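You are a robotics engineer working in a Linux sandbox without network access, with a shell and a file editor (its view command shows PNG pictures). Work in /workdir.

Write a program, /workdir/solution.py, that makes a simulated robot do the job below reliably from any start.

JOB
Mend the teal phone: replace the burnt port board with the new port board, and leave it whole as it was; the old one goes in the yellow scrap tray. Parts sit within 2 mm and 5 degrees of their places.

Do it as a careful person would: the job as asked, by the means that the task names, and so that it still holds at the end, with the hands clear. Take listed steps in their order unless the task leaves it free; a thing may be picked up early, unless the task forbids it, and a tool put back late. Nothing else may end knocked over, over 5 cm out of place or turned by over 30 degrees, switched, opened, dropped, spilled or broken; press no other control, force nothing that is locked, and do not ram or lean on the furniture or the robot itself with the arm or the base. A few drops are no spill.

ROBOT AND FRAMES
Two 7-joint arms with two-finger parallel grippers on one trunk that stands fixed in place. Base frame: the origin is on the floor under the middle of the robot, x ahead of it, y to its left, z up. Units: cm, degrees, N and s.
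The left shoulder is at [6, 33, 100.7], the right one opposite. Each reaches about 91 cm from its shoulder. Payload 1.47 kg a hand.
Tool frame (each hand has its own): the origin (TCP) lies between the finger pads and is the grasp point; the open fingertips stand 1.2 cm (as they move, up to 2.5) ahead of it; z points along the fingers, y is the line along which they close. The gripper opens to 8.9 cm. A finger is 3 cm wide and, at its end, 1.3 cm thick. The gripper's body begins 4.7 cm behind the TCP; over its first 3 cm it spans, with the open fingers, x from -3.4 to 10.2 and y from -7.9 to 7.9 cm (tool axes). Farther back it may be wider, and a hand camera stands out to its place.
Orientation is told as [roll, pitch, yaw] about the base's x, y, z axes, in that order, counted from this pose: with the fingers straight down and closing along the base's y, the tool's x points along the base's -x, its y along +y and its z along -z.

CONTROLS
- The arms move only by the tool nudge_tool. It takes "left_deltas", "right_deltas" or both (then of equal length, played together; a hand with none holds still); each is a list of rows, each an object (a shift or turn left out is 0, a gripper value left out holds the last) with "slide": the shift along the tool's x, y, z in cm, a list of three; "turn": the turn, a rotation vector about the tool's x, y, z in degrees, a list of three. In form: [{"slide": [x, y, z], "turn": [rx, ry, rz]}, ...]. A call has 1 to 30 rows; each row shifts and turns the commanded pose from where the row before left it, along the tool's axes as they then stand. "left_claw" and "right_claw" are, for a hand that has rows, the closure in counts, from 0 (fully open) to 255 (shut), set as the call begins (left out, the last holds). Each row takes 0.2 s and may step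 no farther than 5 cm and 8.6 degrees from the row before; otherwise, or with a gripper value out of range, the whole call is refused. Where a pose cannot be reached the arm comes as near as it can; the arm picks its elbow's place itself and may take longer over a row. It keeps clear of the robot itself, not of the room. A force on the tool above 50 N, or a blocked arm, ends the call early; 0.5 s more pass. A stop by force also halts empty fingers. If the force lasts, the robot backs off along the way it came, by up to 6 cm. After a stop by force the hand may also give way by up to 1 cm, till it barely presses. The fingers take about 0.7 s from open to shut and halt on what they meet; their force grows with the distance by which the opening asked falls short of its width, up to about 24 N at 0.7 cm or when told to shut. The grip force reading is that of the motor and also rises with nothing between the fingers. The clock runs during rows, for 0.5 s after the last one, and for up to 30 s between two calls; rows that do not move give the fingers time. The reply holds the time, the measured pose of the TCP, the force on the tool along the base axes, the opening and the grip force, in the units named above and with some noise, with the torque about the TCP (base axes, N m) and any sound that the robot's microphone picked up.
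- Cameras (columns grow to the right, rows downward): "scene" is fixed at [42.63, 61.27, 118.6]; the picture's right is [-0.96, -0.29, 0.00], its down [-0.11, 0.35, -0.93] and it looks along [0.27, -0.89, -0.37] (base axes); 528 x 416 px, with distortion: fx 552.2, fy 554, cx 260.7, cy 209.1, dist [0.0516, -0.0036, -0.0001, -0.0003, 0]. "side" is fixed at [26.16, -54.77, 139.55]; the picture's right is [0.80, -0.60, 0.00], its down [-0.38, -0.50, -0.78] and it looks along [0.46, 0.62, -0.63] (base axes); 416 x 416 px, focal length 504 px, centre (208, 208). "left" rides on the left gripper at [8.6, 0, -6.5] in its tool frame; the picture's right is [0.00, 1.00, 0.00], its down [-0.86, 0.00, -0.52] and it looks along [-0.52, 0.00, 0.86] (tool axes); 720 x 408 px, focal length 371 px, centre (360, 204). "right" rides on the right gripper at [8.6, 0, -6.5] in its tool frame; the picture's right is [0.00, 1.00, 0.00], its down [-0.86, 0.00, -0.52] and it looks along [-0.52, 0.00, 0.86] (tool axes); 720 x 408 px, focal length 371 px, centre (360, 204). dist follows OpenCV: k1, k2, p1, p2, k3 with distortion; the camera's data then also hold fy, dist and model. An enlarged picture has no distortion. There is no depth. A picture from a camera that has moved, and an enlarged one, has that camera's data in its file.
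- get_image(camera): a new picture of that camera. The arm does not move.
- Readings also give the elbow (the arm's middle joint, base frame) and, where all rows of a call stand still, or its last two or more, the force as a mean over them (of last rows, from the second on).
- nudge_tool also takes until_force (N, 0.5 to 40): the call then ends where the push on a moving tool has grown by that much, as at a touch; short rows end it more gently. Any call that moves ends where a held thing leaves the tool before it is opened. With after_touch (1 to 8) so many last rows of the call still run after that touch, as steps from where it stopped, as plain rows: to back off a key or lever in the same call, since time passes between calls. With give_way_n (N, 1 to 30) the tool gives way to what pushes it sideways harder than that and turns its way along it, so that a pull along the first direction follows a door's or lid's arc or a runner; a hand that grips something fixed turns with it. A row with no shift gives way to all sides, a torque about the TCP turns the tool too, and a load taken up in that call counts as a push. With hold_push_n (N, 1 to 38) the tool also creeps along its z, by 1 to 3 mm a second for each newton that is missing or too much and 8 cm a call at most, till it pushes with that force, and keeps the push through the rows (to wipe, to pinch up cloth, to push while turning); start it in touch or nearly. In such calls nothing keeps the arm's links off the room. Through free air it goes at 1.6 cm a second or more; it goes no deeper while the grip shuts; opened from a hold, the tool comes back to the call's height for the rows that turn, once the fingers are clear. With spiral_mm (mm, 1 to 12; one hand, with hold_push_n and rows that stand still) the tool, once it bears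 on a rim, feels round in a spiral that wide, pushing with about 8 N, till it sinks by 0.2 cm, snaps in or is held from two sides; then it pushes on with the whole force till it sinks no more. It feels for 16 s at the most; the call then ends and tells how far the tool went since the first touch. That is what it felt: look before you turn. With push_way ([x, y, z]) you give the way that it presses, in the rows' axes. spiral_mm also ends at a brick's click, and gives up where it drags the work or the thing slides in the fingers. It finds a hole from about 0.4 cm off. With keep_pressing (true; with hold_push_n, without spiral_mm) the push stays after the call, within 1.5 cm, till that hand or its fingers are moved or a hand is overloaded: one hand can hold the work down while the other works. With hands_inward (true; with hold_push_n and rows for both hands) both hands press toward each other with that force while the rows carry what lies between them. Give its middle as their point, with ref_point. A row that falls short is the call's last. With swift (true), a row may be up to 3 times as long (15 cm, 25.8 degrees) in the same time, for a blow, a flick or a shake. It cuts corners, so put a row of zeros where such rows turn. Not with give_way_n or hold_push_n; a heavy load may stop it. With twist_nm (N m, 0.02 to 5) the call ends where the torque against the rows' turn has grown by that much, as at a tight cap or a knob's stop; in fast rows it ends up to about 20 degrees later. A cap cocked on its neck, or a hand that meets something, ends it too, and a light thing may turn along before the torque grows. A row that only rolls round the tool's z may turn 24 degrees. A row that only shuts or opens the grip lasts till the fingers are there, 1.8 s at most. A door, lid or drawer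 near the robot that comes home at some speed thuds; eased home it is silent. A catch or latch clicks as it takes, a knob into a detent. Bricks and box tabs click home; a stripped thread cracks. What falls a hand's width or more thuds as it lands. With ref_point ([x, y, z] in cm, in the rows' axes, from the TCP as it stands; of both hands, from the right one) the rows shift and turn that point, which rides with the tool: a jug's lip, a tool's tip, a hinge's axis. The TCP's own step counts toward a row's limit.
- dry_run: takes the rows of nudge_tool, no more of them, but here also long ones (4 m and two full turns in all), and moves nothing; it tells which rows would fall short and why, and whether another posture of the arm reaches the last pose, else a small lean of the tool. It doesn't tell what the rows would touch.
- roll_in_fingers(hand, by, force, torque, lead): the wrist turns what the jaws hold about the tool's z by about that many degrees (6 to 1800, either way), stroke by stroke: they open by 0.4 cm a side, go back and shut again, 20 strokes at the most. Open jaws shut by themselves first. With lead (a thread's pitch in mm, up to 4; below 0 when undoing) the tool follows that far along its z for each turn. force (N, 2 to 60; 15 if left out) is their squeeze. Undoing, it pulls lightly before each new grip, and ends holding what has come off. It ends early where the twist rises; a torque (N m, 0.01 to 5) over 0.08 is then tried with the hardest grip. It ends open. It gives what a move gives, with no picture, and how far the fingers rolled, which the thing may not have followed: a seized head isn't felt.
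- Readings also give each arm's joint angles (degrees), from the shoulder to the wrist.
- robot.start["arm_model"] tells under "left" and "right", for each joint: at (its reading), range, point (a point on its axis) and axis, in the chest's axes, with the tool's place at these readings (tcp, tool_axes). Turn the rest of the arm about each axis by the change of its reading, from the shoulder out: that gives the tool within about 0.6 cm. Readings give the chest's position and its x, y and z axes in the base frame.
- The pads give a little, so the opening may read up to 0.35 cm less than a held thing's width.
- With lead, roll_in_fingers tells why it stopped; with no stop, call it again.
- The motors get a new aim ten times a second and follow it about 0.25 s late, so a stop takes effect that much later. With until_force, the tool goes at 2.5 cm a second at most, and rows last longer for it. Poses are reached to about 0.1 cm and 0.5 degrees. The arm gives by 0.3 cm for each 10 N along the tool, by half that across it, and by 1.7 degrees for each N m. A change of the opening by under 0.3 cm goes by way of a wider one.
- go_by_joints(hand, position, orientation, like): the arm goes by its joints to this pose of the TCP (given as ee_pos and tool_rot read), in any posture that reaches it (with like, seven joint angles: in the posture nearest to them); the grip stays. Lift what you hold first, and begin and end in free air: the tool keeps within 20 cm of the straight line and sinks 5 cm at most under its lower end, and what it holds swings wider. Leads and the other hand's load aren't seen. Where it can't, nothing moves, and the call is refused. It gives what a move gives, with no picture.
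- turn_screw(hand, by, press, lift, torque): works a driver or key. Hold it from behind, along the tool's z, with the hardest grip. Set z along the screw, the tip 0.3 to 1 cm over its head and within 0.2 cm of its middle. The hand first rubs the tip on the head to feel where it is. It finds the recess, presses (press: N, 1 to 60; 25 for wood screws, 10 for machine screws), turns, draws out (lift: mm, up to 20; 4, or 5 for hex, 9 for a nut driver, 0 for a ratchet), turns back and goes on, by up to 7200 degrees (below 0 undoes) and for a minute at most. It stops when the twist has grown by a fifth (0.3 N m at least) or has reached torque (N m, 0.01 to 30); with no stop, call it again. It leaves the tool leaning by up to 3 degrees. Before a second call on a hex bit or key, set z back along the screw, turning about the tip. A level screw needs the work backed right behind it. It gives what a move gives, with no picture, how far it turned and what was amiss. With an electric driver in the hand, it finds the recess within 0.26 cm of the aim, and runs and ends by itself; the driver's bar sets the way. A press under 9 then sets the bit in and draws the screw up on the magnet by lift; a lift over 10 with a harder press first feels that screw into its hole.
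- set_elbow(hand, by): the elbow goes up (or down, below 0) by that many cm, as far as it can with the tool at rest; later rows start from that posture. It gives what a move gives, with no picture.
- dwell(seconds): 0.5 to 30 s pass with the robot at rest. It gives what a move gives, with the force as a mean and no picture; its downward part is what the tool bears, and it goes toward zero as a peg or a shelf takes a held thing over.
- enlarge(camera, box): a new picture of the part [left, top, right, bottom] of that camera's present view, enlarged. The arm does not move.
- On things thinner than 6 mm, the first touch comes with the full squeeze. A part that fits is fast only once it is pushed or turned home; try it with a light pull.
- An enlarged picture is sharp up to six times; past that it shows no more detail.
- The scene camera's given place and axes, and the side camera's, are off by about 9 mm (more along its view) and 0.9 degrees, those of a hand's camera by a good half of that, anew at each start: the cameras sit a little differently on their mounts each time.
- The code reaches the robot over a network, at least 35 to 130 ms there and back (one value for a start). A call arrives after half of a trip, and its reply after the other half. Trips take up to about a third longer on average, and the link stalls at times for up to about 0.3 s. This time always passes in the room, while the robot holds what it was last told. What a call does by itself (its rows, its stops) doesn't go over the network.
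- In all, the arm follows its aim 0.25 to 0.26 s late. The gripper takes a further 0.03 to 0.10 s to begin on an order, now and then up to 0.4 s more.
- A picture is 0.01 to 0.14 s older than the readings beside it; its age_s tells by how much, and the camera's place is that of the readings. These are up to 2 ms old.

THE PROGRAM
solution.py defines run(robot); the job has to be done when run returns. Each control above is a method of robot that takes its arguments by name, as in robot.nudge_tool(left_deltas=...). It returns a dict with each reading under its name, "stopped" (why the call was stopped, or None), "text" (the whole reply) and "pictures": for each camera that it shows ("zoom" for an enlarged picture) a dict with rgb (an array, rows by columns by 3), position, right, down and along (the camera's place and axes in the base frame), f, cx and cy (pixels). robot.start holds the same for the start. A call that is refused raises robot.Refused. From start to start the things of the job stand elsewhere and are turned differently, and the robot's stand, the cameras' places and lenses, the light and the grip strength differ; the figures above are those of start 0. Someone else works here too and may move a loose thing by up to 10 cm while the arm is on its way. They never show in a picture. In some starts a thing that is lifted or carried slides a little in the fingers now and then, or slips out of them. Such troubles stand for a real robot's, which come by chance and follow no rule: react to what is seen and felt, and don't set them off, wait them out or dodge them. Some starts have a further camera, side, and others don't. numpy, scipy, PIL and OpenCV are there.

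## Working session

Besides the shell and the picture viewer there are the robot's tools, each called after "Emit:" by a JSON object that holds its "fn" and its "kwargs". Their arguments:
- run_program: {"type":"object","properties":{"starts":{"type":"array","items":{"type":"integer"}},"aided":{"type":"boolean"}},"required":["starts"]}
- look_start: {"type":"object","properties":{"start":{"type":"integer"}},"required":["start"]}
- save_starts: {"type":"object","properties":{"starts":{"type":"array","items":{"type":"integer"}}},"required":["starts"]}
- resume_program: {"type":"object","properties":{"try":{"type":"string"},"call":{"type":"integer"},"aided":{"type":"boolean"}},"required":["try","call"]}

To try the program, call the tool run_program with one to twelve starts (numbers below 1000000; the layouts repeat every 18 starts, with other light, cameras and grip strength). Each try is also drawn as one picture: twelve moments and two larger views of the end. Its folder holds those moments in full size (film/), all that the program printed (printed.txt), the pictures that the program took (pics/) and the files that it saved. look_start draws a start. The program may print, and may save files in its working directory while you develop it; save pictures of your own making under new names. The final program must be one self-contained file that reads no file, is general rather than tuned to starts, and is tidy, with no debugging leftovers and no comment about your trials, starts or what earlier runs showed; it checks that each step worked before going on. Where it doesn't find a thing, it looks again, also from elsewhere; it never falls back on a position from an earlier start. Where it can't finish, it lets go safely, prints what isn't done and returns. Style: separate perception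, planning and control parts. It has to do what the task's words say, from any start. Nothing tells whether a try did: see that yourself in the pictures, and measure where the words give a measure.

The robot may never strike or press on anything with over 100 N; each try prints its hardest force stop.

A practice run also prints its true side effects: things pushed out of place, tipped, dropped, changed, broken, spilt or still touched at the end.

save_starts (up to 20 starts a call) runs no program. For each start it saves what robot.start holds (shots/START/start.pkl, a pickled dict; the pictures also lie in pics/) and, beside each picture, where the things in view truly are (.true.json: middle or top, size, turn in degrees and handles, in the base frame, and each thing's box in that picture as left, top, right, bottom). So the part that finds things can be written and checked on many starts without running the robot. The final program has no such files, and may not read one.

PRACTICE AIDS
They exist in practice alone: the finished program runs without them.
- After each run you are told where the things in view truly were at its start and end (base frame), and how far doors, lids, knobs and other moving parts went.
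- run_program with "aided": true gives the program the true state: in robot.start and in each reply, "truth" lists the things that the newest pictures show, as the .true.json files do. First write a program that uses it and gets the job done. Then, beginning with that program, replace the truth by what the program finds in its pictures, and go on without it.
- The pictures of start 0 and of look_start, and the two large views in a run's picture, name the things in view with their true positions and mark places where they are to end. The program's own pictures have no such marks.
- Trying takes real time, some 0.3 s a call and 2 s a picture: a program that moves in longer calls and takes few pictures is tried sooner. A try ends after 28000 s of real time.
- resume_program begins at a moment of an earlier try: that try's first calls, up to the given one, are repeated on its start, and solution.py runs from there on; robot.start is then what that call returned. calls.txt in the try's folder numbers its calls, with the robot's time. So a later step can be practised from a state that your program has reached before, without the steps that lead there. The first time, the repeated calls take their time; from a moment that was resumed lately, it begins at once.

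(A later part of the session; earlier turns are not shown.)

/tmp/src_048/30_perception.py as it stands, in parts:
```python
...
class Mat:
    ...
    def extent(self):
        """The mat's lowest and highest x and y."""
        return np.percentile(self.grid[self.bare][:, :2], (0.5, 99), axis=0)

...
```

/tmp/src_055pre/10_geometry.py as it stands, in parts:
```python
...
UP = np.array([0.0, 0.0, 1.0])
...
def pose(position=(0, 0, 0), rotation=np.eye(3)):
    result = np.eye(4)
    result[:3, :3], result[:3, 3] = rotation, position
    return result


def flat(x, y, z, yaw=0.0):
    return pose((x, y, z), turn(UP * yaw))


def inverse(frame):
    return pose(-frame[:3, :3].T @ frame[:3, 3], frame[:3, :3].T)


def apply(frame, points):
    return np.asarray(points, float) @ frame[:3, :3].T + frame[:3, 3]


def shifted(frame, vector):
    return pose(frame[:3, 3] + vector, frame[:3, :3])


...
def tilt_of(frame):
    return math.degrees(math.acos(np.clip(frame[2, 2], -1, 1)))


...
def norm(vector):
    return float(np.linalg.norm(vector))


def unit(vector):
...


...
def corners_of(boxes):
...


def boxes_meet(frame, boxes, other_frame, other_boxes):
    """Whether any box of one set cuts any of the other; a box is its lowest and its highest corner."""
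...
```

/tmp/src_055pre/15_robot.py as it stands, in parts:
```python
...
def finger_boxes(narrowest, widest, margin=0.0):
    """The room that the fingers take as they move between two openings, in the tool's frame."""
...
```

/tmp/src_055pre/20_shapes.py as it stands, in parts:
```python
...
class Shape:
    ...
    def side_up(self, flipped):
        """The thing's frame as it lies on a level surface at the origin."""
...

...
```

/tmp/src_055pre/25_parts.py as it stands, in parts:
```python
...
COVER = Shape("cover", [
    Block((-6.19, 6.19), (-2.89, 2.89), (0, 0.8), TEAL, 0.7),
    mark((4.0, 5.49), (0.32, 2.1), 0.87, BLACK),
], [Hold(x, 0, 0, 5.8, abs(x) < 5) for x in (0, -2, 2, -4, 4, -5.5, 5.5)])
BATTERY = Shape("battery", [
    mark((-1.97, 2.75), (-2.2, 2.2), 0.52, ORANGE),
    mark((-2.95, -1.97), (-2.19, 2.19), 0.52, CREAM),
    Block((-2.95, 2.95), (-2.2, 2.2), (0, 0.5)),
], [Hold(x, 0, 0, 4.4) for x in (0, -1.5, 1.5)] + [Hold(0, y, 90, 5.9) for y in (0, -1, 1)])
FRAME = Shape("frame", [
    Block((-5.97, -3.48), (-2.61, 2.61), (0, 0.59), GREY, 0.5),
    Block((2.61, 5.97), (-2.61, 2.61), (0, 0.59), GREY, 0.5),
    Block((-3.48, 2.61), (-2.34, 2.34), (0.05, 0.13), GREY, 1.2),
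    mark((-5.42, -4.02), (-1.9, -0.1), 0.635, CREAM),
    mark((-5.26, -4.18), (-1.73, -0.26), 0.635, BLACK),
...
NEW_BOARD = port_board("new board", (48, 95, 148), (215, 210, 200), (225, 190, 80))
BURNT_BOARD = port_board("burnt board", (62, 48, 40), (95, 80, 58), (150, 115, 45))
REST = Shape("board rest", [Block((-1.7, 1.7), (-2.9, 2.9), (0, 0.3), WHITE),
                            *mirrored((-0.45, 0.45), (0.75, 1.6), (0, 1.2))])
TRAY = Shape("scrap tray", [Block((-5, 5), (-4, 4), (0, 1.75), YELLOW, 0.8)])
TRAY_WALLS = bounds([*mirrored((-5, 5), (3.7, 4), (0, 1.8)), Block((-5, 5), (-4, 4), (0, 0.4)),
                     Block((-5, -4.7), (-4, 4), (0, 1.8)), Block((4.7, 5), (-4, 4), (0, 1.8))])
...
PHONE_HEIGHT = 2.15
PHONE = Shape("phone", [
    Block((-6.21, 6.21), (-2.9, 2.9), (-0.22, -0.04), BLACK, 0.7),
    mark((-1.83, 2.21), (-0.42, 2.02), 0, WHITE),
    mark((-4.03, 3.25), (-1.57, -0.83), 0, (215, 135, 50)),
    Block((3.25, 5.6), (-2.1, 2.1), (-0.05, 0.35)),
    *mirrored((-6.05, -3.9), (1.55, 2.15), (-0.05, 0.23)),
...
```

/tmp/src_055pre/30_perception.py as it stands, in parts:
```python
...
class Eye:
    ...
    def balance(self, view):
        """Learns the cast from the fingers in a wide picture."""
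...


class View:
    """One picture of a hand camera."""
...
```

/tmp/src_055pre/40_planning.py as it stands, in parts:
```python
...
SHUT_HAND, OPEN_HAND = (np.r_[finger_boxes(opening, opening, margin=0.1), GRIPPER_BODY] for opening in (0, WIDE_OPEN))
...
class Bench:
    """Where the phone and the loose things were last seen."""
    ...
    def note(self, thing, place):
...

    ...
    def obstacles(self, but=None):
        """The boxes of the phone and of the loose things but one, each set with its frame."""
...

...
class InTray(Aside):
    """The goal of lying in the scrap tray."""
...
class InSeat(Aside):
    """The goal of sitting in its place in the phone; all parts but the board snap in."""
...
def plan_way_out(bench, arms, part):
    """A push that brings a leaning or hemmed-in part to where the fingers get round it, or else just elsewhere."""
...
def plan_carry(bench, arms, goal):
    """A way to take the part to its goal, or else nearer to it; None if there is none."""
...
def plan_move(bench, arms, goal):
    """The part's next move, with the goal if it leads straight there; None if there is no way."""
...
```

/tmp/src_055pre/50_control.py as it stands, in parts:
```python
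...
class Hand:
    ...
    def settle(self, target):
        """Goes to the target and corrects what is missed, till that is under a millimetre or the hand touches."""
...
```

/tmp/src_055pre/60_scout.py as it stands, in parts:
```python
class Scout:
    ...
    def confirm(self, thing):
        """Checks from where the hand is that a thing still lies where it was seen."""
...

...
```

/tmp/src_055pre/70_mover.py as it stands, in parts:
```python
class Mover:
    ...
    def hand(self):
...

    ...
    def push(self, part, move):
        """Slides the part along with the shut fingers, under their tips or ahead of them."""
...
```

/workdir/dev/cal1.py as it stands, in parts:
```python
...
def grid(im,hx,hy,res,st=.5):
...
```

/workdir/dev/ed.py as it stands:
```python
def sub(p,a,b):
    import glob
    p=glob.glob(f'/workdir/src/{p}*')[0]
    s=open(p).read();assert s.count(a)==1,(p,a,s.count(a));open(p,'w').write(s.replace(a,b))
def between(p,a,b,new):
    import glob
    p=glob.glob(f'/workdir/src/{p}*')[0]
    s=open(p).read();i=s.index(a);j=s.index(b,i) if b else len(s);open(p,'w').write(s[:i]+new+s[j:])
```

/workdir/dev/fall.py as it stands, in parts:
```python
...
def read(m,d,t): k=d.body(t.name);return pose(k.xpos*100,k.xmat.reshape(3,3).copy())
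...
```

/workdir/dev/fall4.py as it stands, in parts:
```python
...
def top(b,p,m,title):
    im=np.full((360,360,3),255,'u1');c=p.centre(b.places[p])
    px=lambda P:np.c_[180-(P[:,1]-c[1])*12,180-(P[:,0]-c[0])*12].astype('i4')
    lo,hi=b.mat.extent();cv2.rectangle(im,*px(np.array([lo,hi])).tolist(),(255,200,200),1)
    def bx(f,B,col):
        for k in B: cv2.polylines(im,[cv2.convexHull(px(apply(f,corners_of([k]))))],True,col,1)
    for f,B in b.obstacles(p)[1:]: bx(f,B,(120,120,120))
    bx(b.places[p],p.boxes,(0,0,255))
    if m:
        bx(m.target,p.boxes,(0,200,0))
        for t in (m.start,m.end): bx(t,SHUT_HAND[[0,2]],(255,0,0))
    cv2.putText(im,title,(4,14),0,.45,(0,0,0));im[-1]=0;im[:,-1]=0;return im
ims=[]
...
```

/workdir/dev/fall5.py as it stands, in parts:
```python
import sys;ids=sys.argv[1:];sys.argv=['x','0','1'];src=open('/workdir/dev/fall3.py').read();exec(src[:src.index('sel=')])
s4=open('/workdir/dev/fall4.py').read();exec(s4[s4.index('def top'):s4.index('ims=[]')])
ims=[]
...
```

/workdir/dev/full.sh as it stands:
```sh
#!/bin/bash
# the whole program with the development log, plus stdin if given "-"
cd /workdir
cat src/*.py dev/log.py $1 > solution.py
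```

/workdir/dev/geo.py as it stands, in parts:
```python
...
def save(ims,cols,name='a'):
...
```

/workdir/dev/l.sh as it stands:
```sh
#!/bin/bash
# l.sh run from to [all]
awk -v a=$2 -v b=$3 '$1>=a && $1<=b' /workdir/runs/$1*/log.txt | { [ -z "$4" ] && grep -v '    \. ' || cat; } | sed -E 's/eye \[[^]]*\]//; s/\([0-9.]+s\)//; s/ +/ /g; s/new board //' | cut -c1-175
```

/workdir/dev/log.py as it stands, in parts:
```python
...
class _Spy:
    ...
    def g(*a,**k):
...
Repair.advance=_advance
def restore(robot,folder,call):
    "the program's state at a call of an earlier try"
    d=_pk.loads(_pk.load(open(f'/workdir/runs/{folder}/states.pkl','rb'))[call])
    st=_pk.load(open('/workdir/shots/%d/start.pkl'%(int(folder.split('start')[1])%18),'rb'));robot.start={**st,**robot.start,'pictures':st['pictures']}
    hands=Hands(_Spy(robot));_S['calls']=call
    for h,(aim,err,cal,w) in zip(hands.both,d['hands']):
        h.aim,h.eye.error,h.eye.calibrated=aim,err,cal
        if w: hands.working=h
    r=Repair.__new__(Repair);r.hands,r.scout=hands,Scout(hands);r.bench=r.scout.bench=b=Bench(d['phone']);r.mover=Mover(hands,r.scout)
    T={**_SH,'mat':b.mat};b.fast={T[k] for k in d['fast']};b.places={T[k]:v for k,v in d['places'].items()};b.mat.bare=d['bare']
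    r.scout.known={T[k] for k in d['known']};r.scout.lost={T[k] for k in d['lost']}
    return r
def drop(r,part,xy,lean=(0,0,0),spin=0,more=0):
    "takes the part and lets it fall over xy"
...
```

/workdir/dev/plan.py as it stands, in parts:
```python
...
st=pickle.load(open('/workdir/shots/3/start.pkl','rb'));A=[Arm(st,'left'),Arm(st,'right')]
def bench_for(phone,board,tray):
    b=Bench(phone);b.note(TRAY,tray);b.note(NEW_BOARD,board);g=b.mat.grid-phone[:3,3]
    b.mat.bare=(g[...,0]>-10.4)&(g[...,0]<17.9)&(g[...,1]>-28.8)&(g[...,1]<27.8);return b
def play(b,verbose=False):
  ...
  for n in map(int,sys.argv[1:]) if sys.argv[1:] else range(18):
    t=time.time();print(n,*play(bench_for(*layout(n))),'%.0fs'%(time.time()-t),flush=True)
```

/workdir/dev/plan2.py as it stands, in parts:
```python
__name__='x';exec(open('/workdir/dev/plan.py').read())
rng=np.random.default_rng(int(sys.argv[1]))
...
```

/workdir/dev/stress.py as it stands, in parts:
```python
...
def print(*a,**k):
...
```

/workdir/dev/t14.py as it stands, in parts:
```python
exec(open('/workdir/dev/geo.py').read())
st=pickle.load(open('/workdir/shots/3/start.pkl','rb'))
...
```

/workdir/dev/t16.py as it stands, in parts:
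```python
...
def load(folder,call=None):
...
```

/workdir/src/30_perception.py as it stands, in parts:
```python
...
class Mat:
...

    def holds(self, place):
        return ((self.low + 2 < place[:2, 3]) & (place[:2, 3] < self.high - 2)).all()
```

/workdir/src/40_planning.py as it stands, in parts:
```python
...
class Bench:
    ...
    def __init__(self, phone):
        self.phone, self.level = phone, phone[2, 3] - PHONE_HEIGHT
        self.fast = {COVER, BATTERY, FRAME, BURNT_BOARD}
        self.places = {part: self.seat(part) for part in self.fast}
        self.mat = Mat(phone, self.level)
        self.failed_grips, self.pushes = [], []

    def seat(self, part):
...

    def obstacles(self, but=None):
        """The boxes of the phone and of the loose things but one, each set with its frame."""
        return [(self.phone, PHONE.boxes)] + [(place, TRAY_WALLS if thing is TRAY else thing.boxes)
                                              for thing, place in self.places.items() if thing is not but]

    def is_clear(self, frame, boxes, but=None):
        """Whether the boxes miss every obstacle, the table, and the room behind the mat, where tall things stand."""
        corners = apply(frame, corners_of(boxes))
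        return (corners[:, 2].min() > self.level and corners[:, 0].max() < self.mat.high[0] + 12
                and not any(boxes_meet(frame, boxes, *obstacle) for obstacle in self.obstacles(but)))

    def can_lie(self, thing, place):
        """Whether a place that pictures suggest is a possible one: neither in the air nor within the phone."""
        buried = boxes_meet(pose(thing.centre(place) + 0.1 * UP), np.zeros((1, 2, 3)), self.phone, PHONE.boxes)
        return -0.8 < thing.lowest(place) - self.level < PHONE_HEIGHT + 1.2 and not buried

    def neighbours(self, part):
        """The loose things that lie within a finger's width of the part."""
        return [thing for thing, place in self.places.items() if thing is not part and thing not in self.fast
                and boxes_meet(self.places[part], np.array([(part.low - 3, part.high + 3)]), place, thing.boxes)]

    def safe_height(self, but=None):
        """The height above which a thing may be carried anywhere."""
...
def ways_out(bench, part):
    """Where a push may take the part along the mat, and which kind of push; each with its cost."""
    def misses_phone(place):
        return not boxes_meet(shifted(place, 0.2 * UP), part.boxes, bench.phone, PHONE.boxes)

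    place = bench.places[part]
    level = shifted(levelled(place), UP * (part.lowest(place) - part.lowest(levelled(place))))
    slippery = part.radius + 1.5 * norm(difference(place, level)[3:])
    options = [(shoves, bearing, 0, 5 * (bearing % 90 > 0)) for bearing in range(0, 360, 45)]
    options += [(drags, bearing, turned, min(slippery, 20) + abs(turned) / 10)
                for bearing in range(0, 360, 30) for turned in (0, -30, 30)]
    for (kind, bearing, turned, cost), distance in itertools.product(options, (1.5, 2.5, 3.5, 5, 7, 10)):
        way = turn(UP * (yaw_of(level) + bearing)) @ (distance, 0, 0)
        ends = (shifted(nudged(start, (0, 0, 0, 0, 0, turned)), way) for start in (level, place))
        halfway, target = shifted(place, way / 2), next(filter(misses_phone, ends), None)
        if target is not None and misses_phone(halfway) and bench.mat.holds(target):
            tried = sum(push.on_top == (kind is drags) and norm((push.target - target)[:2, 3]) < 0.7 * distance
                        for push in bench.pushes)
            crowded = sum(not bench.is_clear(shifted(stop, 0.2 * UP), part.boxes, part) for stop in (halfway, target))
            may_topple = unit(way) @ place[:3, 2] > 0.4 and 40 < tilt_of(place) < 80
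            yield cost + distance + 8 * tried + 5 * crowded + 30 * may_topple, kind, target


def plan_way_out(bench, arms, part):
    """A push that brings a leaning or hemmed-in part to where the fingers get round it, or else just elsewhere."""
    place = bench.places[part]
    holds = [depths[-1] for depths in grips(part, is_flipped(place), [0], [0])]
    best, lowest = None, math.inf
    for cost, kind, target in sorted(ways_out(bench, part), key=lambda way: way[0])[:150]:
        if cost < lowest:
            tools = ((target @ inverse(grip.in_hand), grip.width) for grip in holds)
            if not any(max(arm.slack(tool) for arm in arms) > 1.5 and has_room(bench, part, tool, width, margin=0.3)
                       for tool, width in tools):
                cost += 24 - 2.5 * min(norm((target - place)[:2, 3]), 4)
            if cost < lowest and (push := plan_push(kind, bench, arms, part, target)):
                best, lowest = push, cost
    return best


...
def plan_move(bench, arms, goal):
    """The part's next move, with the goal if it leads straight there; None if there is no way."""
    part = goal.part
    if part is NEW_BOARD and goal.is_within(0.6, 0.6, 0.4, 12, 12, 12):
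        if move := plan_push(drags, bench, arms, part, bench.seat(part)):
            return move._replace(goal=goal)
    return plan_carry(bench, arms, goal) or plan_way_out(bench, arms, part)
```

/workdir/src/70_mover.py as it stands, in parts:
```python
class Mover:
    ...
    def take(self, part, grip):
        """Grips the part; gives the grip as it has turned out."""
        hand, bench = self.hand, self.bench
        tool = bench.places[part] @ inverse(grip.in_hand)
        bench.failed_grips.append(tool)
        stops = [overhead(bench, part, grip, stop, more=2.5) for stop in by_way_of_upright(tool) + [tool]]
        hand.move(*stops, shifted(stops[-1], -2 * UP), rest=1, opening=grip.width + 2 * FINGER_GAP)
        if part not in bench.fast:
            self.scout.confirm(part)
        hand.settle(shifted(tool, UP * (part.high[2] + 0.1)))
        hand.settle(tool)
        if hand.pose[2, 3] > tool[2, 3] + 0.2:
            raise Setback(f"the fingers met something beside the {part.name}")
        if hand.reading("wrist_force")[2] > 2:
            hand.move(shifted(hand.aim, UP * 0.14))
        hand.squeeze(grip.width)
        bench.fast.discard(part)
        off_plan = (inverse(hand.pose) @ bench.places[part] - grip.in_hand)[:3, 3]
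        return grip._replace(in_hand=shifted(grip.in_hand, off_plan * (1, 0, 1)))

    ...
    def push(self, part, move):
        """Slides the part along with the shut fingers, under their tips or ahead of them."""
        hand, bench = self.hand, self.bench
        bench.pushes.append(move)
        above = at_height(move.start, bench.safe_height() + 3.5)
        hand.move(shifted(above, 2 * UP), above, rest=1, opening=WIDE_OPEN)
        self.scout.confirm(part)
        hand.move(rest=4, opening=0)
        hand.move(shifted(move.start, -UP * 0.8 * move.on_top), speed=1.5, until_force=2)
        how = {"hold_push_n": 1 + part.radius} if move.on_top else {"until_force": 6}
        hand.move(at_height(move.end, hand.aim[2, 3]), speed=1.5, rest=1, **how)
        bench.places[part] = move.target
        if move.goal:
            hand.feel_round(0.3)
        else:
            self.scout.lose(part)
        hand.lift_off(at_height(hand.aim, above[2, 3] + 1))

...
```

```bash
cd /workdir/dev; cat > /tmp/e.py <<'EOF'
import sys;sys.path.insert(0,'/workdir/dev')
from ed import *
between('40','    def obstacles(self','    def neighbours','''    def obstacles(self, but=None):
        """The boxes of the phone and of the loose things but one, each set with its frame."""
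        return [(self.phone, PHONE.boxes)] + [(place, TRAY_WALLS if thing is TRAY else thing.boxes)
                                              for thing, place in self.places.items() if thing is not but]

    def meets(self, frame, boxes, but=None):
        return any(boxes_meet(frame, boxes, *obstacle) for obstacle in self.obstacles(but))

    def is_clear(self, frame, boxes, but=None):
        """Whether the boxes miss every obstacle, the table, and the room behind the mat, where tall things stand."""
        corners = apply(frame, corners_of(boxes))
        return (corners[:, 2].min() > self.level and corners[:, 0].max() < self.mat.high[0] + 12
                and not self.meets(frame, boxes, but))

    def can_lie(self, thing, place):
        """Whether a place that pictures suggest is possible: not in the air, in the phone or the other board's."""
        centre, twin = thing.centre(place), {NEW_BOARD: BURNT_BOARD, BURNT_BOARD: NEW_BOARD}.get(thing)
        buried = boxes_meet(pose(centre + 0.1 * UP), np.zeros((1, 2, 3)), self.phone, PHONE.boxes)
        taken = twin in self.places and norm((twin.centre(self.places[twin]) - centre) * (1, 1, 3)) < 0.9
        return -0.8 < thing.lowest(place) - self.level < PHONE_HEIGHT + 1.2 and not buried and not taken

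''')
sub('40','''            crowded = sum(not bench.is_clear(shifted(stop, 0.2 * UP), part.boxes, part) for stop in (halfway, target))
            may_topple = unit(way) @ place[:3, 2] > 0.4 and 40 < tilt_of(place) < 80
            yield cost + distance + 8 * tried + 5 * crowded + 30 * may_topple, kind, target
''','''            stops = [shifted(place, unit(way) * gone) for gone in np.arange(1.2, distance, 1.2)] + [target]
            crowded = sum(bench.meets(shifted(stop, 0.2 * UP), part.boxes, part) for stop in stops)
            may_topple = unit(way) @ place[:3, 2] > 0.4 and 40 < tilt_of(place) < 80
            if crowded < 4:
                yield cost + distance + 8 * tried + 4 * crowded + 30 * may_topple, kind, target
''')
sub('40','''                best, lowest = push, cost
''','''                if (cost := cost + arms[push.arm]) < lowest:
                    best, lowest = push, cost
''')
sub('40','''        self.failed_grips, self.pushes = [], []
''','''        self.failed_grips, self.pushes, self.misses_in_a_row = [], [], 0
''')
sub('40','''    return plan_carry(bench, arms, goal) or plan_way_out(bench, arms, part)
''','''    if part not in bench.fast and bench.misses_in_a_row >= 3 and (move := plan_way_out(bench, arms, part)):
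        return move
    return plan_carry(bench, arms, goal) or plan_way_out(bench, arms, part)


''')
sub('70','''            self.scout.confirm(part)
        hand.settle(shifted''','''            self.scout.confirm(part)
        bench.misses_in_a_row += 1
        hand.settle(shifted''')
sub('70','''        bench.fast.discard(part)
''','''        bench.fast.discard(part)
        bench.misses_in_a_row = 0
''')
sub('70','''        bench.pushes.append(move)
''','''        bench.pushes.append(move)
        bench.misses_in_a_row = 0
''')
sub('30','''
    def holds(self, place):
        return ((self.low + 2 < place[:2, 3]) & (place[:2, 3] < self.high - 2)).all()
''','''
    def holds(self, place):
        return ((self.low + 2 < place[:2, 3]) & (place[:2, 3] < self.high - 2)).all()
''')
EOF
python /tmp/e.py; cd ..; for f in src/*.py; do echo $f; tail -c 60 $f | od -c | tail -3 | head -2; done 2>&1 | grep -c . ; cat src/*.py | grep -n -B3 '^# =====' | head -80
```

```text
30
9-from scipy import ndimage
10-from scipy.spatial.transform import Rotation
11-
12:# ======================================================================
13-# Geometry: poses are 4 x 4 matrices, in cm and degrees
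14:# ======================================================================
--
122-    return bool((np.abs(middle[:, None] - other_middle) <= half[:, None] + other_half + 1e-9).all(2).any())
123-
124-
125:# ======================================================================
126-# The robot's build
127:# ======================================================================
--
183-    return np.r_[boxes, np.sort(boxes * (1, -1, 1), axis=1)]
184-
185-
186:# ======================================================================
187-# What the things look like
188:# ======================================================================
--
363-         NEW_BOARD: flat(-4.97, 0, 0), BURNT_BOARD: flat(-4.97, 0, 0)}
364-
365-
366:# ======================================================================
367-# Perception
368:# ======================================================================
--
630-        return ((self.low + 2 < place[:2, 3]) & (place[:2, 3] < self.high - 2)).all()
631-
632-
633:# ======================================================================
634-# Planning
635:# ======================================================================
--
1042-    return plan_carry(bench, arms, goal) or plan_way_out(bench, arms, part)
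1043-
1044-
1045:# ======================================================================
1046-# Control
1047:# ======================================================================
--
1474-            hand.go_to(READY)
1475-
1476-
1477:# ======================================================================
1478-# The job
1479:# ======================================================================
```

```bash
cd /workdir/dev; python - <<'EOF'
import re
s=open('plan.py').read()
s=s.replace("(g[...,1]<27.8);return b","(g[...,1]<27.8);edges(b);return b").replace("def bench_for","def edges(b): b.mat.low,b.mat.high=np.percentile(b.mat.grid[b.mat.bare][:,:2],(.5,99),axis=0)\ndef bench_for")
open('plan.py','w').write(s)
s=open('plan2.py').read().replace("    t=time.time();print(n","    edges(b);t=time.time();print(n");open('plan2.py','w').write(s)
s=open('fall4.py').read().replace("b.mat.extent()","b.mat.low,b.mat.high").replace("b.obstacles(p)[1:]","b.obstacles(p)");open('fall4.py','w').write(s)
s=open('log.py').read()
s=s.replace("b.mat.bare=d['bare']\n","b.mat.bare=d['bare']\n    b.mat.low,b.mat.high=np.percentile(b.mat.grid[b.mat.bare][:,:2],(.5,99),axis=0)\n    for h in hands.both: h.eye.balance(GV_(folder,h))\n")
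s=s.replace("def restore(","def GV_(folder,h):\n    p=dict(h.robot.start['pictures'][h.side],rgb=cv2.imread(f'/workdir/runs/{folder}/pics/000_{h.side}.png')[:,:,::-1]);return View(p,np.eye(4),h.eye,8.87)\ndef restore(")
open('log.py','w').write(s)
EOF
(python plan2.py 1 1 > /tmp/p2.txt 2>&1 &  python fall3.py 0 2 > /tmp/f3.txt 2>&1; wait); cat /tmp/p2.txt; tail -40 /tmp/f3.txt | cut -c1-200
```

```text
Still running in the background as job /tmp/bash_jobs.1000/b2f373d89e55 (pid 3556).
```

```bash
cat /tmp/p2.txt; tail -40 /tmp/f3.txt | cut -c1-200
```

```text
0 coR(72,-13) baR(60,11) frR(60,-23) buR/7~1.2 neR frR baR coR 6s
1 coL(68,6) baL(67,17) frL(58,25) buL/7 neL frL baL coL 6s
2 coL(63,6) baL(62,17) frL(53,25) buR neR frR~0.9 baL coL 6s
3 coL(68,25) baL(62,6) frL(77,14) buL/20~1.0 neR(63,-7)* neL frL baL coL 17s
4 coL(68,35) baL(62,16) frL(76,29) buL/7~1.5 neL frL baL coL 6s
5 coL(68,25) baL(62,6) frL(62,-3) buL/20~0.6 neL/7 frL baL coL 7s
6 coL(68,20) baL(62,1) frL(61,-8)/7 buR/7~1.4 neR/7~1.4 frR baR~1.2 coL 7s
7 coR(68,-4) baR(58,12) frR(54,-21) buR neR frR baR coR 6s
8 coL(67,10) baL(67,0) frL(57,20) buR neR frR baR coL 7s
9 coL(71,11) baL(61,17) frL(61,-15) buR/7 neR frR baL coL 7s
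10 coL(63,23) baL(62,6) frL(65,-10) buL neR(62,-1)*/20 neL frL baL coL 14s
11 coL(67,0) baL(67,20) frL(58,30) buL neR/7 frL baL coL 5s
12 coL(68,3) baL(58,17) frL(67,17) buR neR frL baL coL 7s
13 coL(68,30) baL(62,11) frL(77,14) buL/20~1.0 neR(65,-5)* neL frL baL coL 16s
14 coR(56,15) baR(67,-15) frR(66,9)~1.4 buR neR frR~1.4 baR coR 6s
15 coL(68,11) baL(67,22) frL(58,30) buR/7 neR/7 frL baL coL 7s
16 coL(71,11) baL(61,17) frR(71,-4) buR/7 neR frR baL coL 7s
17 coL(72,21) baL(62,27) frL(72,-1)/7 buL/7 neL frL/7 baL coL 6s
16 0 new board t180 [ 7.5  4.7 -1.7] D7>6.1/t180 c(57,18)t0 seat ok
178 5 burnt board t180 [ 6.3  5.7 -1.7] c(73,-10)t180 ok
244 7 new board t48 [ 8.6  3.1 -1.6] D3>0.7/t0 NONE FAIL
290 8 cover t48 [-0.6  3.1  0. ] S4>3.8/t31 S4>0.8/t22 S5>0.5/t0 D2>2.2/t0 c(67,-3)t0 seat ok
```

```bash
cd /workdir; dev/full.sh dev/stress.py; python -c "import ast;ast.parse(open('solution.py').read())"
```

```text
(no output)
```

Emit:
{"fn": "run_program", "kwargs": {"starts": [200,203,207,208,209,210,211,212,213,214,215,216]}}

```text
start 200: the program ran to its end; ended at 808 s after 539 calls; force stops 0; side effects: none; picture: runs/055_start200/film.png
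truly, at the start (base frame, cm): new port board middle [52.7, -10.6, 75.6], turned 7.0 degrees; teal back cover middle [53.0, 6.0, 76.8], turned -90.0 degrees; scrap top [65.5, -13.0, 74.6], turned -90.0 degrees; orange phone middle [49.0, -36.0, 74.6], turned -86.0 degrees; board rest middle [52.7, -10.6, 74.8], turned -83.0 degrees; new phone screen middle [64.0, -37.0, 75.6], turned 90.0 degrees; yellow scrap tray middle [65.5, -13.0, 75.1], turned -90.0 degrees; screen rest middle [64.0, -37.0, 74.8], turned -90.0 degrees; screen press middle [52.5, -56.0, 76.5], turned -90.0 degrees; phone leaflet middle [84.9, 6.0, 87.3], turned -90.0 degrees; screen carton middle [85.0, -25.0, 77.0], turned -88.0 degrees
truly, at the end (base frame, cm): new port board middle [53.0, 11.0, 76.6], turned -90.0 degrees; grey speaker frame middle [53.0, 6.0, 76.7], turned -89.0 degrees; orange phone battery middle [53.0, 6.4, 76.8], turned -89.0 degrees; teal back cover middle [53.0, 6.0, 76.8], turned -90.0 degrees; burnt port board middle [65.6, -13.0, 74.8], turned -90.0 degrees; scrap top [65.5, -13.0, 74.6], turned -90.0 degrees; orange phone middle [49.0, -36.0, 74.6], turned -86.0 degrees; screen press middle [52.5, -56.0, 76.5], turned -90.0 degrees; phone leaflet middle [84.9, 6.0, 87.3], turned -90.0 degrees; board rest middle [52.7, -10.6, 74.8], turned -83.0 degrees; new phone screen middle [64.0, -37.0, 75.6], turned 90.0 degrees; screen rest middle [64.0, -37.0, 74.8], turned -90.0 degrees; yellow scrap tray middle [65.5, -13.0, 75.1], turned -90.0 degrees
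The phone is whole again with its new port board, and the burnt one is in the scrap tray.
808 END real 694 cpu 50

start 203: the program ran to its end; ended at 1045 s after 650 calls; force stops 0; side effects: none; picture: runs/055_start203/film.png
truly, at the start (base frame, cm): new port board middle [62.2, -13.7, 75.6], turned 25.0 degrees; teal back cover middle [68.0, 6.0, 76.8], turned -90.0 degrees; scrap top [72.7, -10.1, 74.6], turned 97.0 degrees; board rest middle [62.2, -13.7, 74.8], turned -65.0 degrees
truly, at the end (base frame, cm): new port board middle [68.0, 11.0, 76.6], turned -90.0 degrees; teal back cover middle [68.0, 6.0, 76.8], turned -90.0 degrees; burnt port board middle [72.8, -10.1, 74.8], turned -128.0 degrees; scrap top [72.7, -10.1, 74.6], turned 97.0 degrees; orange phone middle [64.0, -36.0, 74.6], turned -86.0 degrees; board rest middle [62.2, -13.7, 74.8], turned -65.0 degrees; yellow scrap tray middle [72.7, -10.1, 75.1], turned 97.0 degrees
The phone is whole again with its new port board, and the burnt one is in the scrap tray.
1045 END real 909 cpu 113

start 207: the program ran to its end; ended at 994 s after 644 calls; force stops 0; side effects: none; picture: runs/055_start207/film.png
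truly, at the start (base frame, cm): new port board middle [70.3, -5.2, 75.6], turned 23.0 degrees; teal back cover middle [63.0, 1.0, 76.8], turned -90.0 degrees; scrap top [75.5, -18.0, 74.6], turned -90.0 degrees; orange phone middle [59.0, -41.0, 74.6], turned -86.0 degrees
truly, at the end (base frame, cm): new port board middle [63.0, 6.0, 76.6], turned -90.0 degrees; grey speaker frame middle [63.0, 1.0, 76.7], turned -90.0 degrees; orange phone battery middle [63.0, 1.4, 76.8], turned -90.0 degrees; teal back cover middle [63.0, 1.0, 76.8], turned -90.0 degrees; burnt port board middle [75.4, -17.9, 74.8], turned -90.0 degrees; scrap top [75.5, -17.9, 74.6], turned -90.0 degrees; orange phone middle [59.0, -41.0, 74.6], turned -86.0 degrees; yellow scrap tray middle [75.5, -17.9, 75.1], turned -90.0 degrees; board rest middle [70.9, -6.1, 74.8], turned -65.0 degrees; new phone screen middle [74.0, -42.0, 75.6], turned 90.0 degrees; screen rest middle [74.0, -42.0, 74.8], turned -90.0 degrees
The phone is whole again with its new port board, and the burnt one is in the scrap tray.
994 END real 848 cpu 52

start 208: the program ran to its end; ended at 841 s after 560 calls; force stops 0; side effects: none; picture: runs/055_start208/film.png
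truly, at the start (base frame, cm): new port board middle [77.1, -13.0, 75.6], turned -21.0 degrees; teal back cover middle [68.0, 6.0, 76.8], turned -90.0 degrees; scrap top [74.4, 18.3, 74.6], turned -52.0 degrees; orange phone middle [64.0, -36.0, 74.6], turned -86.0 degrees; yellow scrap tray middle [74.4, 18.3, 75.1], turned -52.0 degrees
truly, at the end (base frame, cm): new port board middle [68.0, 10.9, 76.6], turned -90.0 degrees; grey speaker frame middle [68.0, 6.0, 76.7], turned -90.0 degrees; orange phone battery middle [68.0, 6.4, 76.8], turned -90.0 degrees; teal back cover middle [68.0, 6.0, 76.8], turned -90.0 degrees; burnt port board middle [73.4, 17.6, 74.8], turned -97.0 degrees; scrap top [74.4, 18.3, 74.6], turned -52.0 degrees; yellow scrap tray middle [74.4, 18.3, 75.1], turned -52.0 degrees; orange phone middle [64.0, -36.0, 74.6], turned -86.0 degrees
The phone is whole again with its new port board, and the burnt one is in the scrap tray.
840 END real 737 cpu 62

start 209: the program ran to its end; ended at 493 s after 303 calls; force stops 0; side effects: none; picture: runs/055_start209/film.png
truly, at the start (base frame, cm): new port board middle [64.6, -17.3, 75.6], turned -9.0 degrees; teal back cover middle [58.0, 11.0, 76.8], turned -90.0 degrees; scrap top [66.6, 11.5, 74.6], turned 10.0 degrees; orange phone middle [54.0, -31.0, 74.6], turned -86.0 degrees; board rest middle [64.6, -17.3, 74.8], turned -99.0 degrees; yellow scrap tray middle [66.6, 11.5, 75.1], turned 10.0 degrees; new phone screen middle [69.0, -32.0, 75.6], turned 90.0 degrees; screen rest middle [69.0, -32.0, 74.8], turned -90.0 degrees
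truly, at the end (base frame, cm): new port board middle [62.0, 3.8, 74.4], turned -5.0 degrees; grey speaker frame middle [66.0, 0.0, 74.5], turned -90.0 degrees; orange phone battery middle [67.0, 21.1, 74.5], turned -92.0 degrees; teal back cover middle [60.9, 31.9, 74.6], turned -90.0 degrees; burnt port board middle [63.6, 13.5, 74.8], turned -90.0 degrees; scrap top [66.6, 11.5, 74.6], turned 10.0 degrees; orange phone middle [54.0, -31.0, 74.6], turned -86.0 degrees; board rest middle [64.6, -17.3, 74.8], turned -99.0 degrees; new phone screen middle [69.0, -32.0, 75.6], turned 90.0 degrees; screen rest middle [69.0, -32.0, 74.8], turned -90.0 degrees; screen press middle [57.5, -51.0, 76.5], turned -90.0 degrees; yellow scrap tray middle [66.6, 11.5, 75.1], turned 10.0 degrees; screen carton middle [90.0, -20.0, 77.0], turned -88.0 degrees
The repair is not finished: no way was found to bring the new board into its place.
493 END real 472 cpu 61

start 210: the program ran to its end; ended at 892 s after 531 calls; force stops 0; side effects: none; picture: runs/055_start210/film.png
truly, at the start (base frame, cm): new port board middle [50.4, -12.7, 75.6], turned -1.0 degrees; teal back cover middle [58.0, 1.0, 76.8], turned -90.0 degrees; scrap top [64.1, -18.0, 74.6], turned -8.0 degrees; board rest middle [50.4, -12.7, 74.8], turned -91.0 degrees; yellow scrap tray middle [64.1, -18.0, 75.1], turned -8.0 degrees; orange phone middle [54.0, -41.0, 74.6], turned -86.0 degrees
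truly, at the end (base frame, cm): new port board middle [58.0, 6.0, 76.6], turned -90.0 degrees; grey speaker frame middle [58.0, 1.0, 76.7], turned -90.0 degrees; orange phone battery middle [58.0, 1.4, 76.8], turned -90.0 degrees; teal back cover middle [58.0, 1.0, 76.8], turned -90.0 degrees; burnt port board middle [64.1, -18.0, 74.8], turned -98.0 degrees; scrap top [64.1, -18.0, 74.6], turned -8.0 degrees; orange phone middle [54.0, -41.0, 74.6], turned -86.0 degrees; screen press middle [57.5, -61.0, 76.5], turned -90.0 degrees; board rest middle [50.4, -12.7, 74.8], turned -91.0 degrees; phone leaflet middle [89.3, 4.0, 87.3], turned -90.0 degrees; new phone screen middle [69.0, -42.0, 75.6], turned 90.0 degrees
The phone is whole again with its new port board, and the burnt one is in the scrap tray.
892 END real 788 cpu 99

start 211: the program ran to its end; ended at 712 s after 471 calls; force stops 0; side effects: none; picture: runs/055_start211/film.png
truly, at the start (base frame, cm): new port board middle [70.3, -13.1, 75.6], turned -39.0 degrees; teal back cover middle [68.0, 11.0, 76.8], turned -90.0 degrees; scrap top [80.5, -8.0, 74.6], turned -90.0 degrees; board rest middle [70.3, -13.1, 74.8], turned -129.0 degrees; orange phone middle [64.0, -31.0, 74.6], turned -86.0 degrees
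truly, at the end (base frame, cm): new port board middle [68.0, 16.0, 76.6], turned -90.0 degrees; grey speaker frame middle [68.0, 11.0, 76.7], turned -90.0 degrees; teal back cover middle [68.0, 11.0, 76.8], turned -90.0 degrees; burnt port board middle [80.6, -8.0, 74.8], turned -90.0 degrees; scrap top [80.5, -8.1, 74.6], turned -90.0 degrees; orange phone middle [64.0, -31.0, 74.6], turned -86.0 degrees; board rest middle [70.3, -13.1, 74.8], turned -129.0 degrees; new phone screen middle [79.0, -32.0, 75.6], turned 90.0 degrees; screen rest middle [79.0, -32.0, 74.8], turned -90.0 degrees; yellow scrap tray middle [80.5, -8.1, 75.1], turned -90.0 degrees; screen press middle [67.5, -51.0, 76.5], turned -90.0 degrees
The phone is whole again with its new port board, and the burnt one is in the scrap tray.
712 END real 614 cpu 39

start 212: the program ran to its end; ended at 330 s after 185 calls; force stops 0; side effects: none; picture: runs/055_start212/film.png
truly, at the start (base frame, cm): new port board middle [59.0, -26.9, 75.6], turned -17.0 degrees; teal back cover middle [58.0, -4.0, 76.8], turned -90.0 degrees; scrap top [67.8, -3.8, 74.6], turned 142.0 degrees; board rest middle [59.0, -26.9, 74.8], turned -107.0 degrees; yellow scrap tray middle [67.8, -3.8, 75.1], turned 142.0 degrees; orange phone middle [54.0, -46.0, 74.6], turned -86.0 degrees
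truly, at the end (base frame, cm): new port board middle [59.0, -26.9, 75.6], turned -17.0 degrees; grey speaker frame middle [68.0, -14.1, 74.5], turned 0.0 degrees; orange phone battery middle [58.1, 12.0, 74.5], turned -90.0 degrees; teal back cover middle [67.1, -25.1, 74.6], turned -90.0 degrees; burnt port board middle [62.8, 0.1, 74.4], turned 149.0 degrees; scrap top [67.8, -3.8, 74.6], turned 142.0 degrees; board rest middle [59.0, -26.9, 74.8], turned -107.0 degrees; yellow scrap tray middle [67.8, -3.8, 75.1], turned 142.0 degrees; orange phone middle [54.0, -46.0, 74.6], turned -86.0 degrees; new phone screen middle [69.0, -47.0, 75.6], turned 90.0 degrees; screen rest middle [69.0, -47.0, 74.8], turned -90.0 degrees; phone leaflet middle [89.5, -2.4, 87.3], turned -90.0 degrees
The repair is not finished: no way was found to bring the burnt board into the scrap tray.
330 END real 327 cpu 58

start 213: the program ran to its end; ended at 892 s after 549 calls; force stops 0; side effects: none; picture: runs/055_start213/film.png
truly, at the start (base frame, cm): new port board middle [55.6, -3.9, 75.6], turned -27.0 degrees; teal back cover middle [58.0, 11.0, 76.8], turned -90.0 degrees; scrap top [70.5, -8.0, 74.6], turned -90.0 degrees; board rest middle [55.6, -3.9, 74.8], turned -117.0 degrees; orange phone middle [54.0, -31.0, 74.6], turned -86.0 degrees; yellow scrap tray middle [70.5, -8.0, 75.1], turned -90.0 degrees; new phone screen middle [69.0, -32.0, 75.6], turned 90.0 degrees; screen rest middle [69.0, -32.0, 74.8], turned -90.0 degrees
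truly, at the end (base frame, cm): new port board middle [58.0, 16.0, 76.6], turned -90.0 degrees; grey speaker frame middle [58.0, 11.0, 76.7], turned -90.0 degrees; orange phone battery middle [58.0, 11.4, 76.8], turned -90.0 degrees; teal back cover middle [58.0, 11.0, 76.8], turned -90.0 degrees; burnt port board middle [70.7, -7.9, 74.8], turned -89.0 degrees; scrap top [70.5, -8.0, 74.6], turned -90.0 degrees; board rest middle [55.6, -3.9, 74.8], turned -117.0 degrees; orange phone middle [54.0, -31.0, 74.6], turned -86.0 degrees; screen press middle [57.5, -51.0, 76.5], turned -90.0 degrees; phone leaflet middle [89.3, 10.3, 87.3], turned -91.0 degrees; yellow scrap tray middle [70.5, -8.0, 75.1], turned -90.0 degrees
The phone is whole again with its new port board, and the burnt one is in the scrap tray.
892 END real 770 cpu 50

start 214: the program ran to its end; ended at 760 s after 484 calls; force stops 0; side effects: none; picture: runs/055_start214/film.png
truly, at the start (base frame, cm): new port board middle [60.9, -20.7, 75.6], turned 12.0 degrees; teal back cover middle [63.0, 1.0, 76.8], turned -90.0 degrees; scrap top [75.5, -18.0, 74.6], turned -90.0 degrees; board rest middle [60.9, -20.7, 74.8], turned -78.0 degrees; orange phone middle [59.0, -41.0, 74.6], turned -86.0 degrees
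truly, at the end (base frame, cm): new port board middle [63.0, 6.0, 76.6], turned -90.0 degrees; grey speaker frame middle [63.0, 1.0, 76.7], turned -90.0 degrees; orange phone battery middle [63.0, 1.4, 76.8], turned -90.0 degrees; teal back cover middle [63.0, 1.0, 76.8], turned -90.0 degrees; burnt port board middle [75.4, -18.0, 74.8], turned -90.0 degrees; scrap top [75.5, -18.0, 74.6], turned -90.0 degrees; board rest middle [60.9, -20.7, 74.8], turned -78.0 degrees; orange phone middle [59.0, -41.0, 74.6], turned -86.0 degrees; yellow scrap tray middle [75.5, -18.0, 75.1], turned -90.0 degrees; new phone screen middle [74.0, -42.0, 75.6], turned 90.0 degrees; screen rest middle [74.0, -42.0, 74.8], turned -90.0 degrees
The phone is whole again with its new port board, and the burnt one is in the scrap tray.
760 END real 693 cpu 56

start 215: the program ran to its end; ended at 756 s after 465 calls; force stops 0; side effects: none; picture: runs/055_start215/film.png
truly, at the start (base frame, cm): new port board middle [60.8, -6.7, 75.6], turned -32.0 degrees; teal back cover middle [63.0, 11.0, 76.8], turned -90.0 degrees; scrap top [72.0, 12.3, 74.6], turned -107.0 degrees; board rest middle [60.8, -6.7, 74.8], turned -122.0 degrees; orange phone middle [59.0, -31.0, 74.6], turned -86.0 degrees
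truly, at the end (base frame, cm): new port board middle [63.0, 15.9, 76.6], turned -90.0 degrees; grey speaker frame middle [63.0, 11.0, 76.7], turned -90.0 degrees; orange phone battery middle [63.0, 11.4, 76.8], turned -90.0 degrees; teal back cover middle [63.0, 11.0, 76.8], turned -90.0 degrees; burnt port board middle [70.3, 13.0, 75.5], turned -106.0 degrees; scrap top [72.1, 12.3, 74.6], turned -107.0 degrees; yellow scrap tray middle [72.1, 12.3, 75.1], turned -107.0 degrees; board rest middle [59.9, -7.2, 74.8], turned -124.0 degrees; orange phone middle [59.0, -31.0, 74.6], turned -86.0 degrees; screen press middle [62.5, -51.0, 76.5], turned -90.0 degrees
The phone is whole again with its new port board, and the burnt one is in the scrap tray.
756 END real 704 cpu 59

start 216: the program ran to its end; ended at 676 s after 445 calls; force stops 0; side effects: none; picture: runs/055_start216/film.png
truly, at the start (base frame, cm): new port board middle [69.6, -25.6, 75.6], turned 27.0 degrees; teal back cover middle [63.0, -4.0, 76.8], turned -90.0 degrees; burnt port board middle [63.0, 1.0, 76.6], turned -90.0 degrees; scrap top [72.3, 1.7, 74.6], turned -1.0 degrees; yellow scrap tray middle [72.3, 1.7, 75.1], turned -1.0 degrees; board rest middle [69.6, -25.6, 74.8], turned -63.0 degrees; orange phone middle [59.0, -46.0, 74.6], turned -86.0 degrees
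truly, at the end (base frame, cm): new port board middle [63.0, 1.0, 76.6], turned -90.0 degrees; teal back cover middle [63.0, -4.0, 76.8], turned -90.0 degrees; burnt port board middle [72.3, 1.8, 74.8], turned -45.0 degrees; scrap top [72.3, 1.7, 74.6], turned -1.0 degrees; board rest middle [69.6, -25.6, 74.8], turned -63.0 degrees; orange phone middle [59.0, -46.0, 74.6], turned -86.0 degrees; yellow scrap tray middle [72.3, 1.7, 75.1], turned -1.0 degrees; new phone screen middle [74.0, -47.0, 75.6], turned 90.0 degrees; screen rest middle [74.0, -47.0, 74.8], turned -90.0 degrees
The phone is whole again with its new port board, and the burnt one is in the scrap tray.
676 END real 597 cpu 32
```

```bash
cd /workdir; dev/l.sh 055_start209 330 500 | grep -v ' fit ' | tail -22; dev/l.sh 055_start212 200 500 | grep -v ' fit '| tail -14;  tail -30 /tmp/f3.txt | cut -c1-200
```

```text
 335.3 c225 p73 identify burnt board q0.78 [63.62 13.54 74.62] y-89.7 t0.0 
 335.3 c225 p73 advance DONE burnt board InTray 
 344.9 c231 p76 identify q0.82 [ 64.63 -17.32 75.44] y-9.4 t0.0 
 344.9 c231 p76 plan_move InSeat InSeat right w1.6 cost 9 tool [ 64.63 -17.29 78.17] yaw -99 lean [ 7. -1.] -> [57.99 15.98 76.34] y-90.0 t0.0 
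 352.4 c233 p76 go_to left (34, 42, 103, 90) 
 354.8 c234 p76 go_to right (52, 20, 100, 90) 
 359.3 c236 p77 identify frame q0.92 [66.2 -0.27 74.2 ] y-90.1 t0.0 
 382.1 c252 p85 calibrate_eye frame n9 q0.87 [66.02 -0.04 74.22] y-90.2 t0.0 
 391.5 c258 p88 identify q0.82 [ 64.63 -17.31 75.42] y-9.3 t0.0 
 391.5 c258 p88 plan_move InSeat InSeat right w1.6 cost 9 tool [ 64.63 -17.28 78.15] yaw -99 lean [ 7. -1.] -> [57.99 15.98 76.34] y-90.0 t0.0 
 409.8 c269 p89 DROP InSeat [60.31 3.95 77.32] y-61.0 t1.5
 409.8 c269 p89 SETBACK in advance x
 418.1 c276 p92 identify burnt board q0.76 [63.63 13.55 74.58] y-89.6 t0.0 
 421.5 c280 p94 scan 1 0.16 [62.01 3.82 74.19] y180.0 t0.0 
 430.6 c286 p97 identify q0.83 [62.04 3.8 74.26] y-5.2 t0.0 
 438.8 c292 p100 identify frame q0.87 [66.02 -0.05 74.2 ] y-90.2 t0.0 
 448.8 c298 p103 identify scrap tray q0.69 [66.61 11.53 74.19] y9.7 t0.0 
 448.8 c298 p103 plan_move InSeat NONE 
 471.5 c302 p105 plan_move InSeat NONE 
 492.8 c303 p105 go_to right (52, 20, 100, 90) 
 492.8 c303 p105 END real 472 cpu 61
 203.3 c128 p39 plan_move frame Aside Aside right w5.2 cost 9 tool [ 53.94 -10.06 78.39] yaw -265 lean [ 9. -10.] -> [ 67.99 -13.96 74.18] y-0.0 t0.0 
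 238.1 c149 p43 identify frame q0.87 [ 67.99 -14.09 74.16] y-0.0 t0.0 
 238.1 c149 p43 advance DONE frame Aside 
 246.5 c155 p46 identify scrap tray q0.78 [67.79 -3.78 74.18] y141.4 t0.0 
 246.5 c155 p46 plan_move burnt board InTray InTray right w1.6 cost 2 tool [57.99 1.01 78.9 ] yaw -180 lean [-0. -0.] -> [67.79 -3.78 74.58] y-83.6 t0.0 
 258.5 c163 p46 DROP burnt board InTray [62.87 -1.38 77.31] y-86.8 t0.0
 258.5 c163 p46 SETBACK in advance x
 268.3 c170 p49 identify scrap tray q0.78 [67.79 -3.77 74.15] y141.5 t0.0 
 273.2 c174 p51 scan burnt board 5 0.61 [62.78 0.06 74.61] y150.0 t180.0 | 0.16 [ 63.01 -16.52 74.61] y0.0 t180.0 | 0.15 [55.41 -5.46 75.81] y0.0 t180.0 
 282.6 c180 p54 identify burnt board q0.71 [62.84 0.11 74.63] y-31.3 t180.0 
 282.6 c180 p54 plan_move burnt board InTray NONE 
 307.0 c184 p56 plan_move burnt board InTray NONE 
 329.6 c185 p56 go_to right (52, 20, 100, 90) 
 329.6 c185 p56 END real 327 cpu 58
16 0 new board t180 [ 7.5  4.7 -1.7] D7>6.1/t180 c(57,18)t0 seat ok
178 5 burnt board t180 [ 6.3  5.7 -1.7] c(73,-10)t180 ok
244 7 new board t48 [ 8.6  3.1 -1.6] D3>0.7/t0 NONE FAIL
290 8 cover t48 [-0.6  3.1  0. ] S4>3.8/t31 S4>0.8/t22 S5>0.5/t0 D2>2.2/t0 c(67,-3)t0 seat ok
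520 15 cover t43 [-0.1  3.4 -0.2] S4>3.8/t30 S4>0.6/t22 S5>0.5/t0 S4>3.5/t0 seat ok
522 15 cover t30 [ 0.3  4.9 -0.7] S5>0.6/t22 S4>3.5/t0 D2>2.2/t0 c(67,7)t0 seat ok
552 16 cover t40 [-4.3  3.6 -0.3] S4>3.7/t30 S5>0.6/t22 S4>3.5/t0 D7>6.3/t0 seat ok
572 17 new board t94 [11.8 -1.1 -1.3] S6>5.0/t94 S2>0.9/t0 seat ok
[((False, 2), 1), ((True, 0), 33), ((True, 1), 178), ((True, 2), 64), ((True, 3), 12), ((True, 4), 2), ((True, 5), 3), ((True, 6), 1)] 742.9977660179138 33.27947282791138
```

```bash
cd /workdir/dev; cat > t20.py <<'EOF'
import sys;args=sys.argv[1:];sys.argv=['x'];__name__='x';exec(open('/workdir/dev/plan.py').read())
SH={s.name:s for s in (COVER,BATTERY,FRAME,NEW_BOARD,BURNT_BOARD,TRAY,REST)}
def state(run,k=-1):
    S=pickle.load(open(f'/workdir/runs/{run}/states.pkl','rb'));d=pickle.loads(S[sorted(S)[k] if k<0 else k]);b=Bench(d['phone'])
    b.fast={SH[k] for k in d['fast']};b.places={SH[k]:v for k,v in d['places'].items()};b.mat.bare=d['bare'];edges(b);return b
def top(b,p,m,title,s=24):
    im=np.full((600,600,3),255,'u1');c=p.centre(b.places[p])
    px=lambda P:np.c_[300-(P[:,1]-c[1])*s,300-(P[:,0]-c[0])*s].astype('i4')
    def bx(f,B,col):
        for k in B: cv2.polylines(im,[cv2.convexHull(px(apply(f,corners_of([k]))))],True,col,1)
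    for f,B in b.obstacles(p): bx(f,B,(120,120,120))
    bx(b.places[p],p.boxes,(0,0,255))
    if isinstance(m,Push):
        bx(m.target,p.boxes,(0,200,0))
        for t in (m.start,m.end): bx(t,SHUT_HAND[[0,2]],(255,0,0))
    elif m: bx(b.places[p]@inverse(m.grip.in_hand),finger_boxes(m.grip.width,m.grip.width+1)[[0,2]],(255,0,0))
    cv2.putText(im,title,(4,14),0,.45,(0,0,0));im[-1]=0;im[:,-1]=0;return im
def case(n):
    if n==209:
        b=state('055_start209');b.note(NEW_BOARD,flat(62.04,3.8,74.26,-5.2));return b,InSeat(b,NEW_BOARD)
    b=state('055_start212');b.note(BURNT_BOARD,flat(62.84,.11,74.2,-31.3)@BURNT_BOARD.side_up(True));return b,InTray(b,BURNT_BOARD)
if args==['show']:
    ims=[]
    for n in (209,212):
        b,g=case(n);t=time.time();m=plan_move(b,{a:0 for a in A},g);print(n,type(m),time.time()-t);ims.append(top(b,g.part,m,str(n)))
    save(ims,2)
EOF
python t20.py show
```

```text
209 <class 'NoneType'> 22.82492971420288
212 <class 'NoneType'> 27.9642596244812
```

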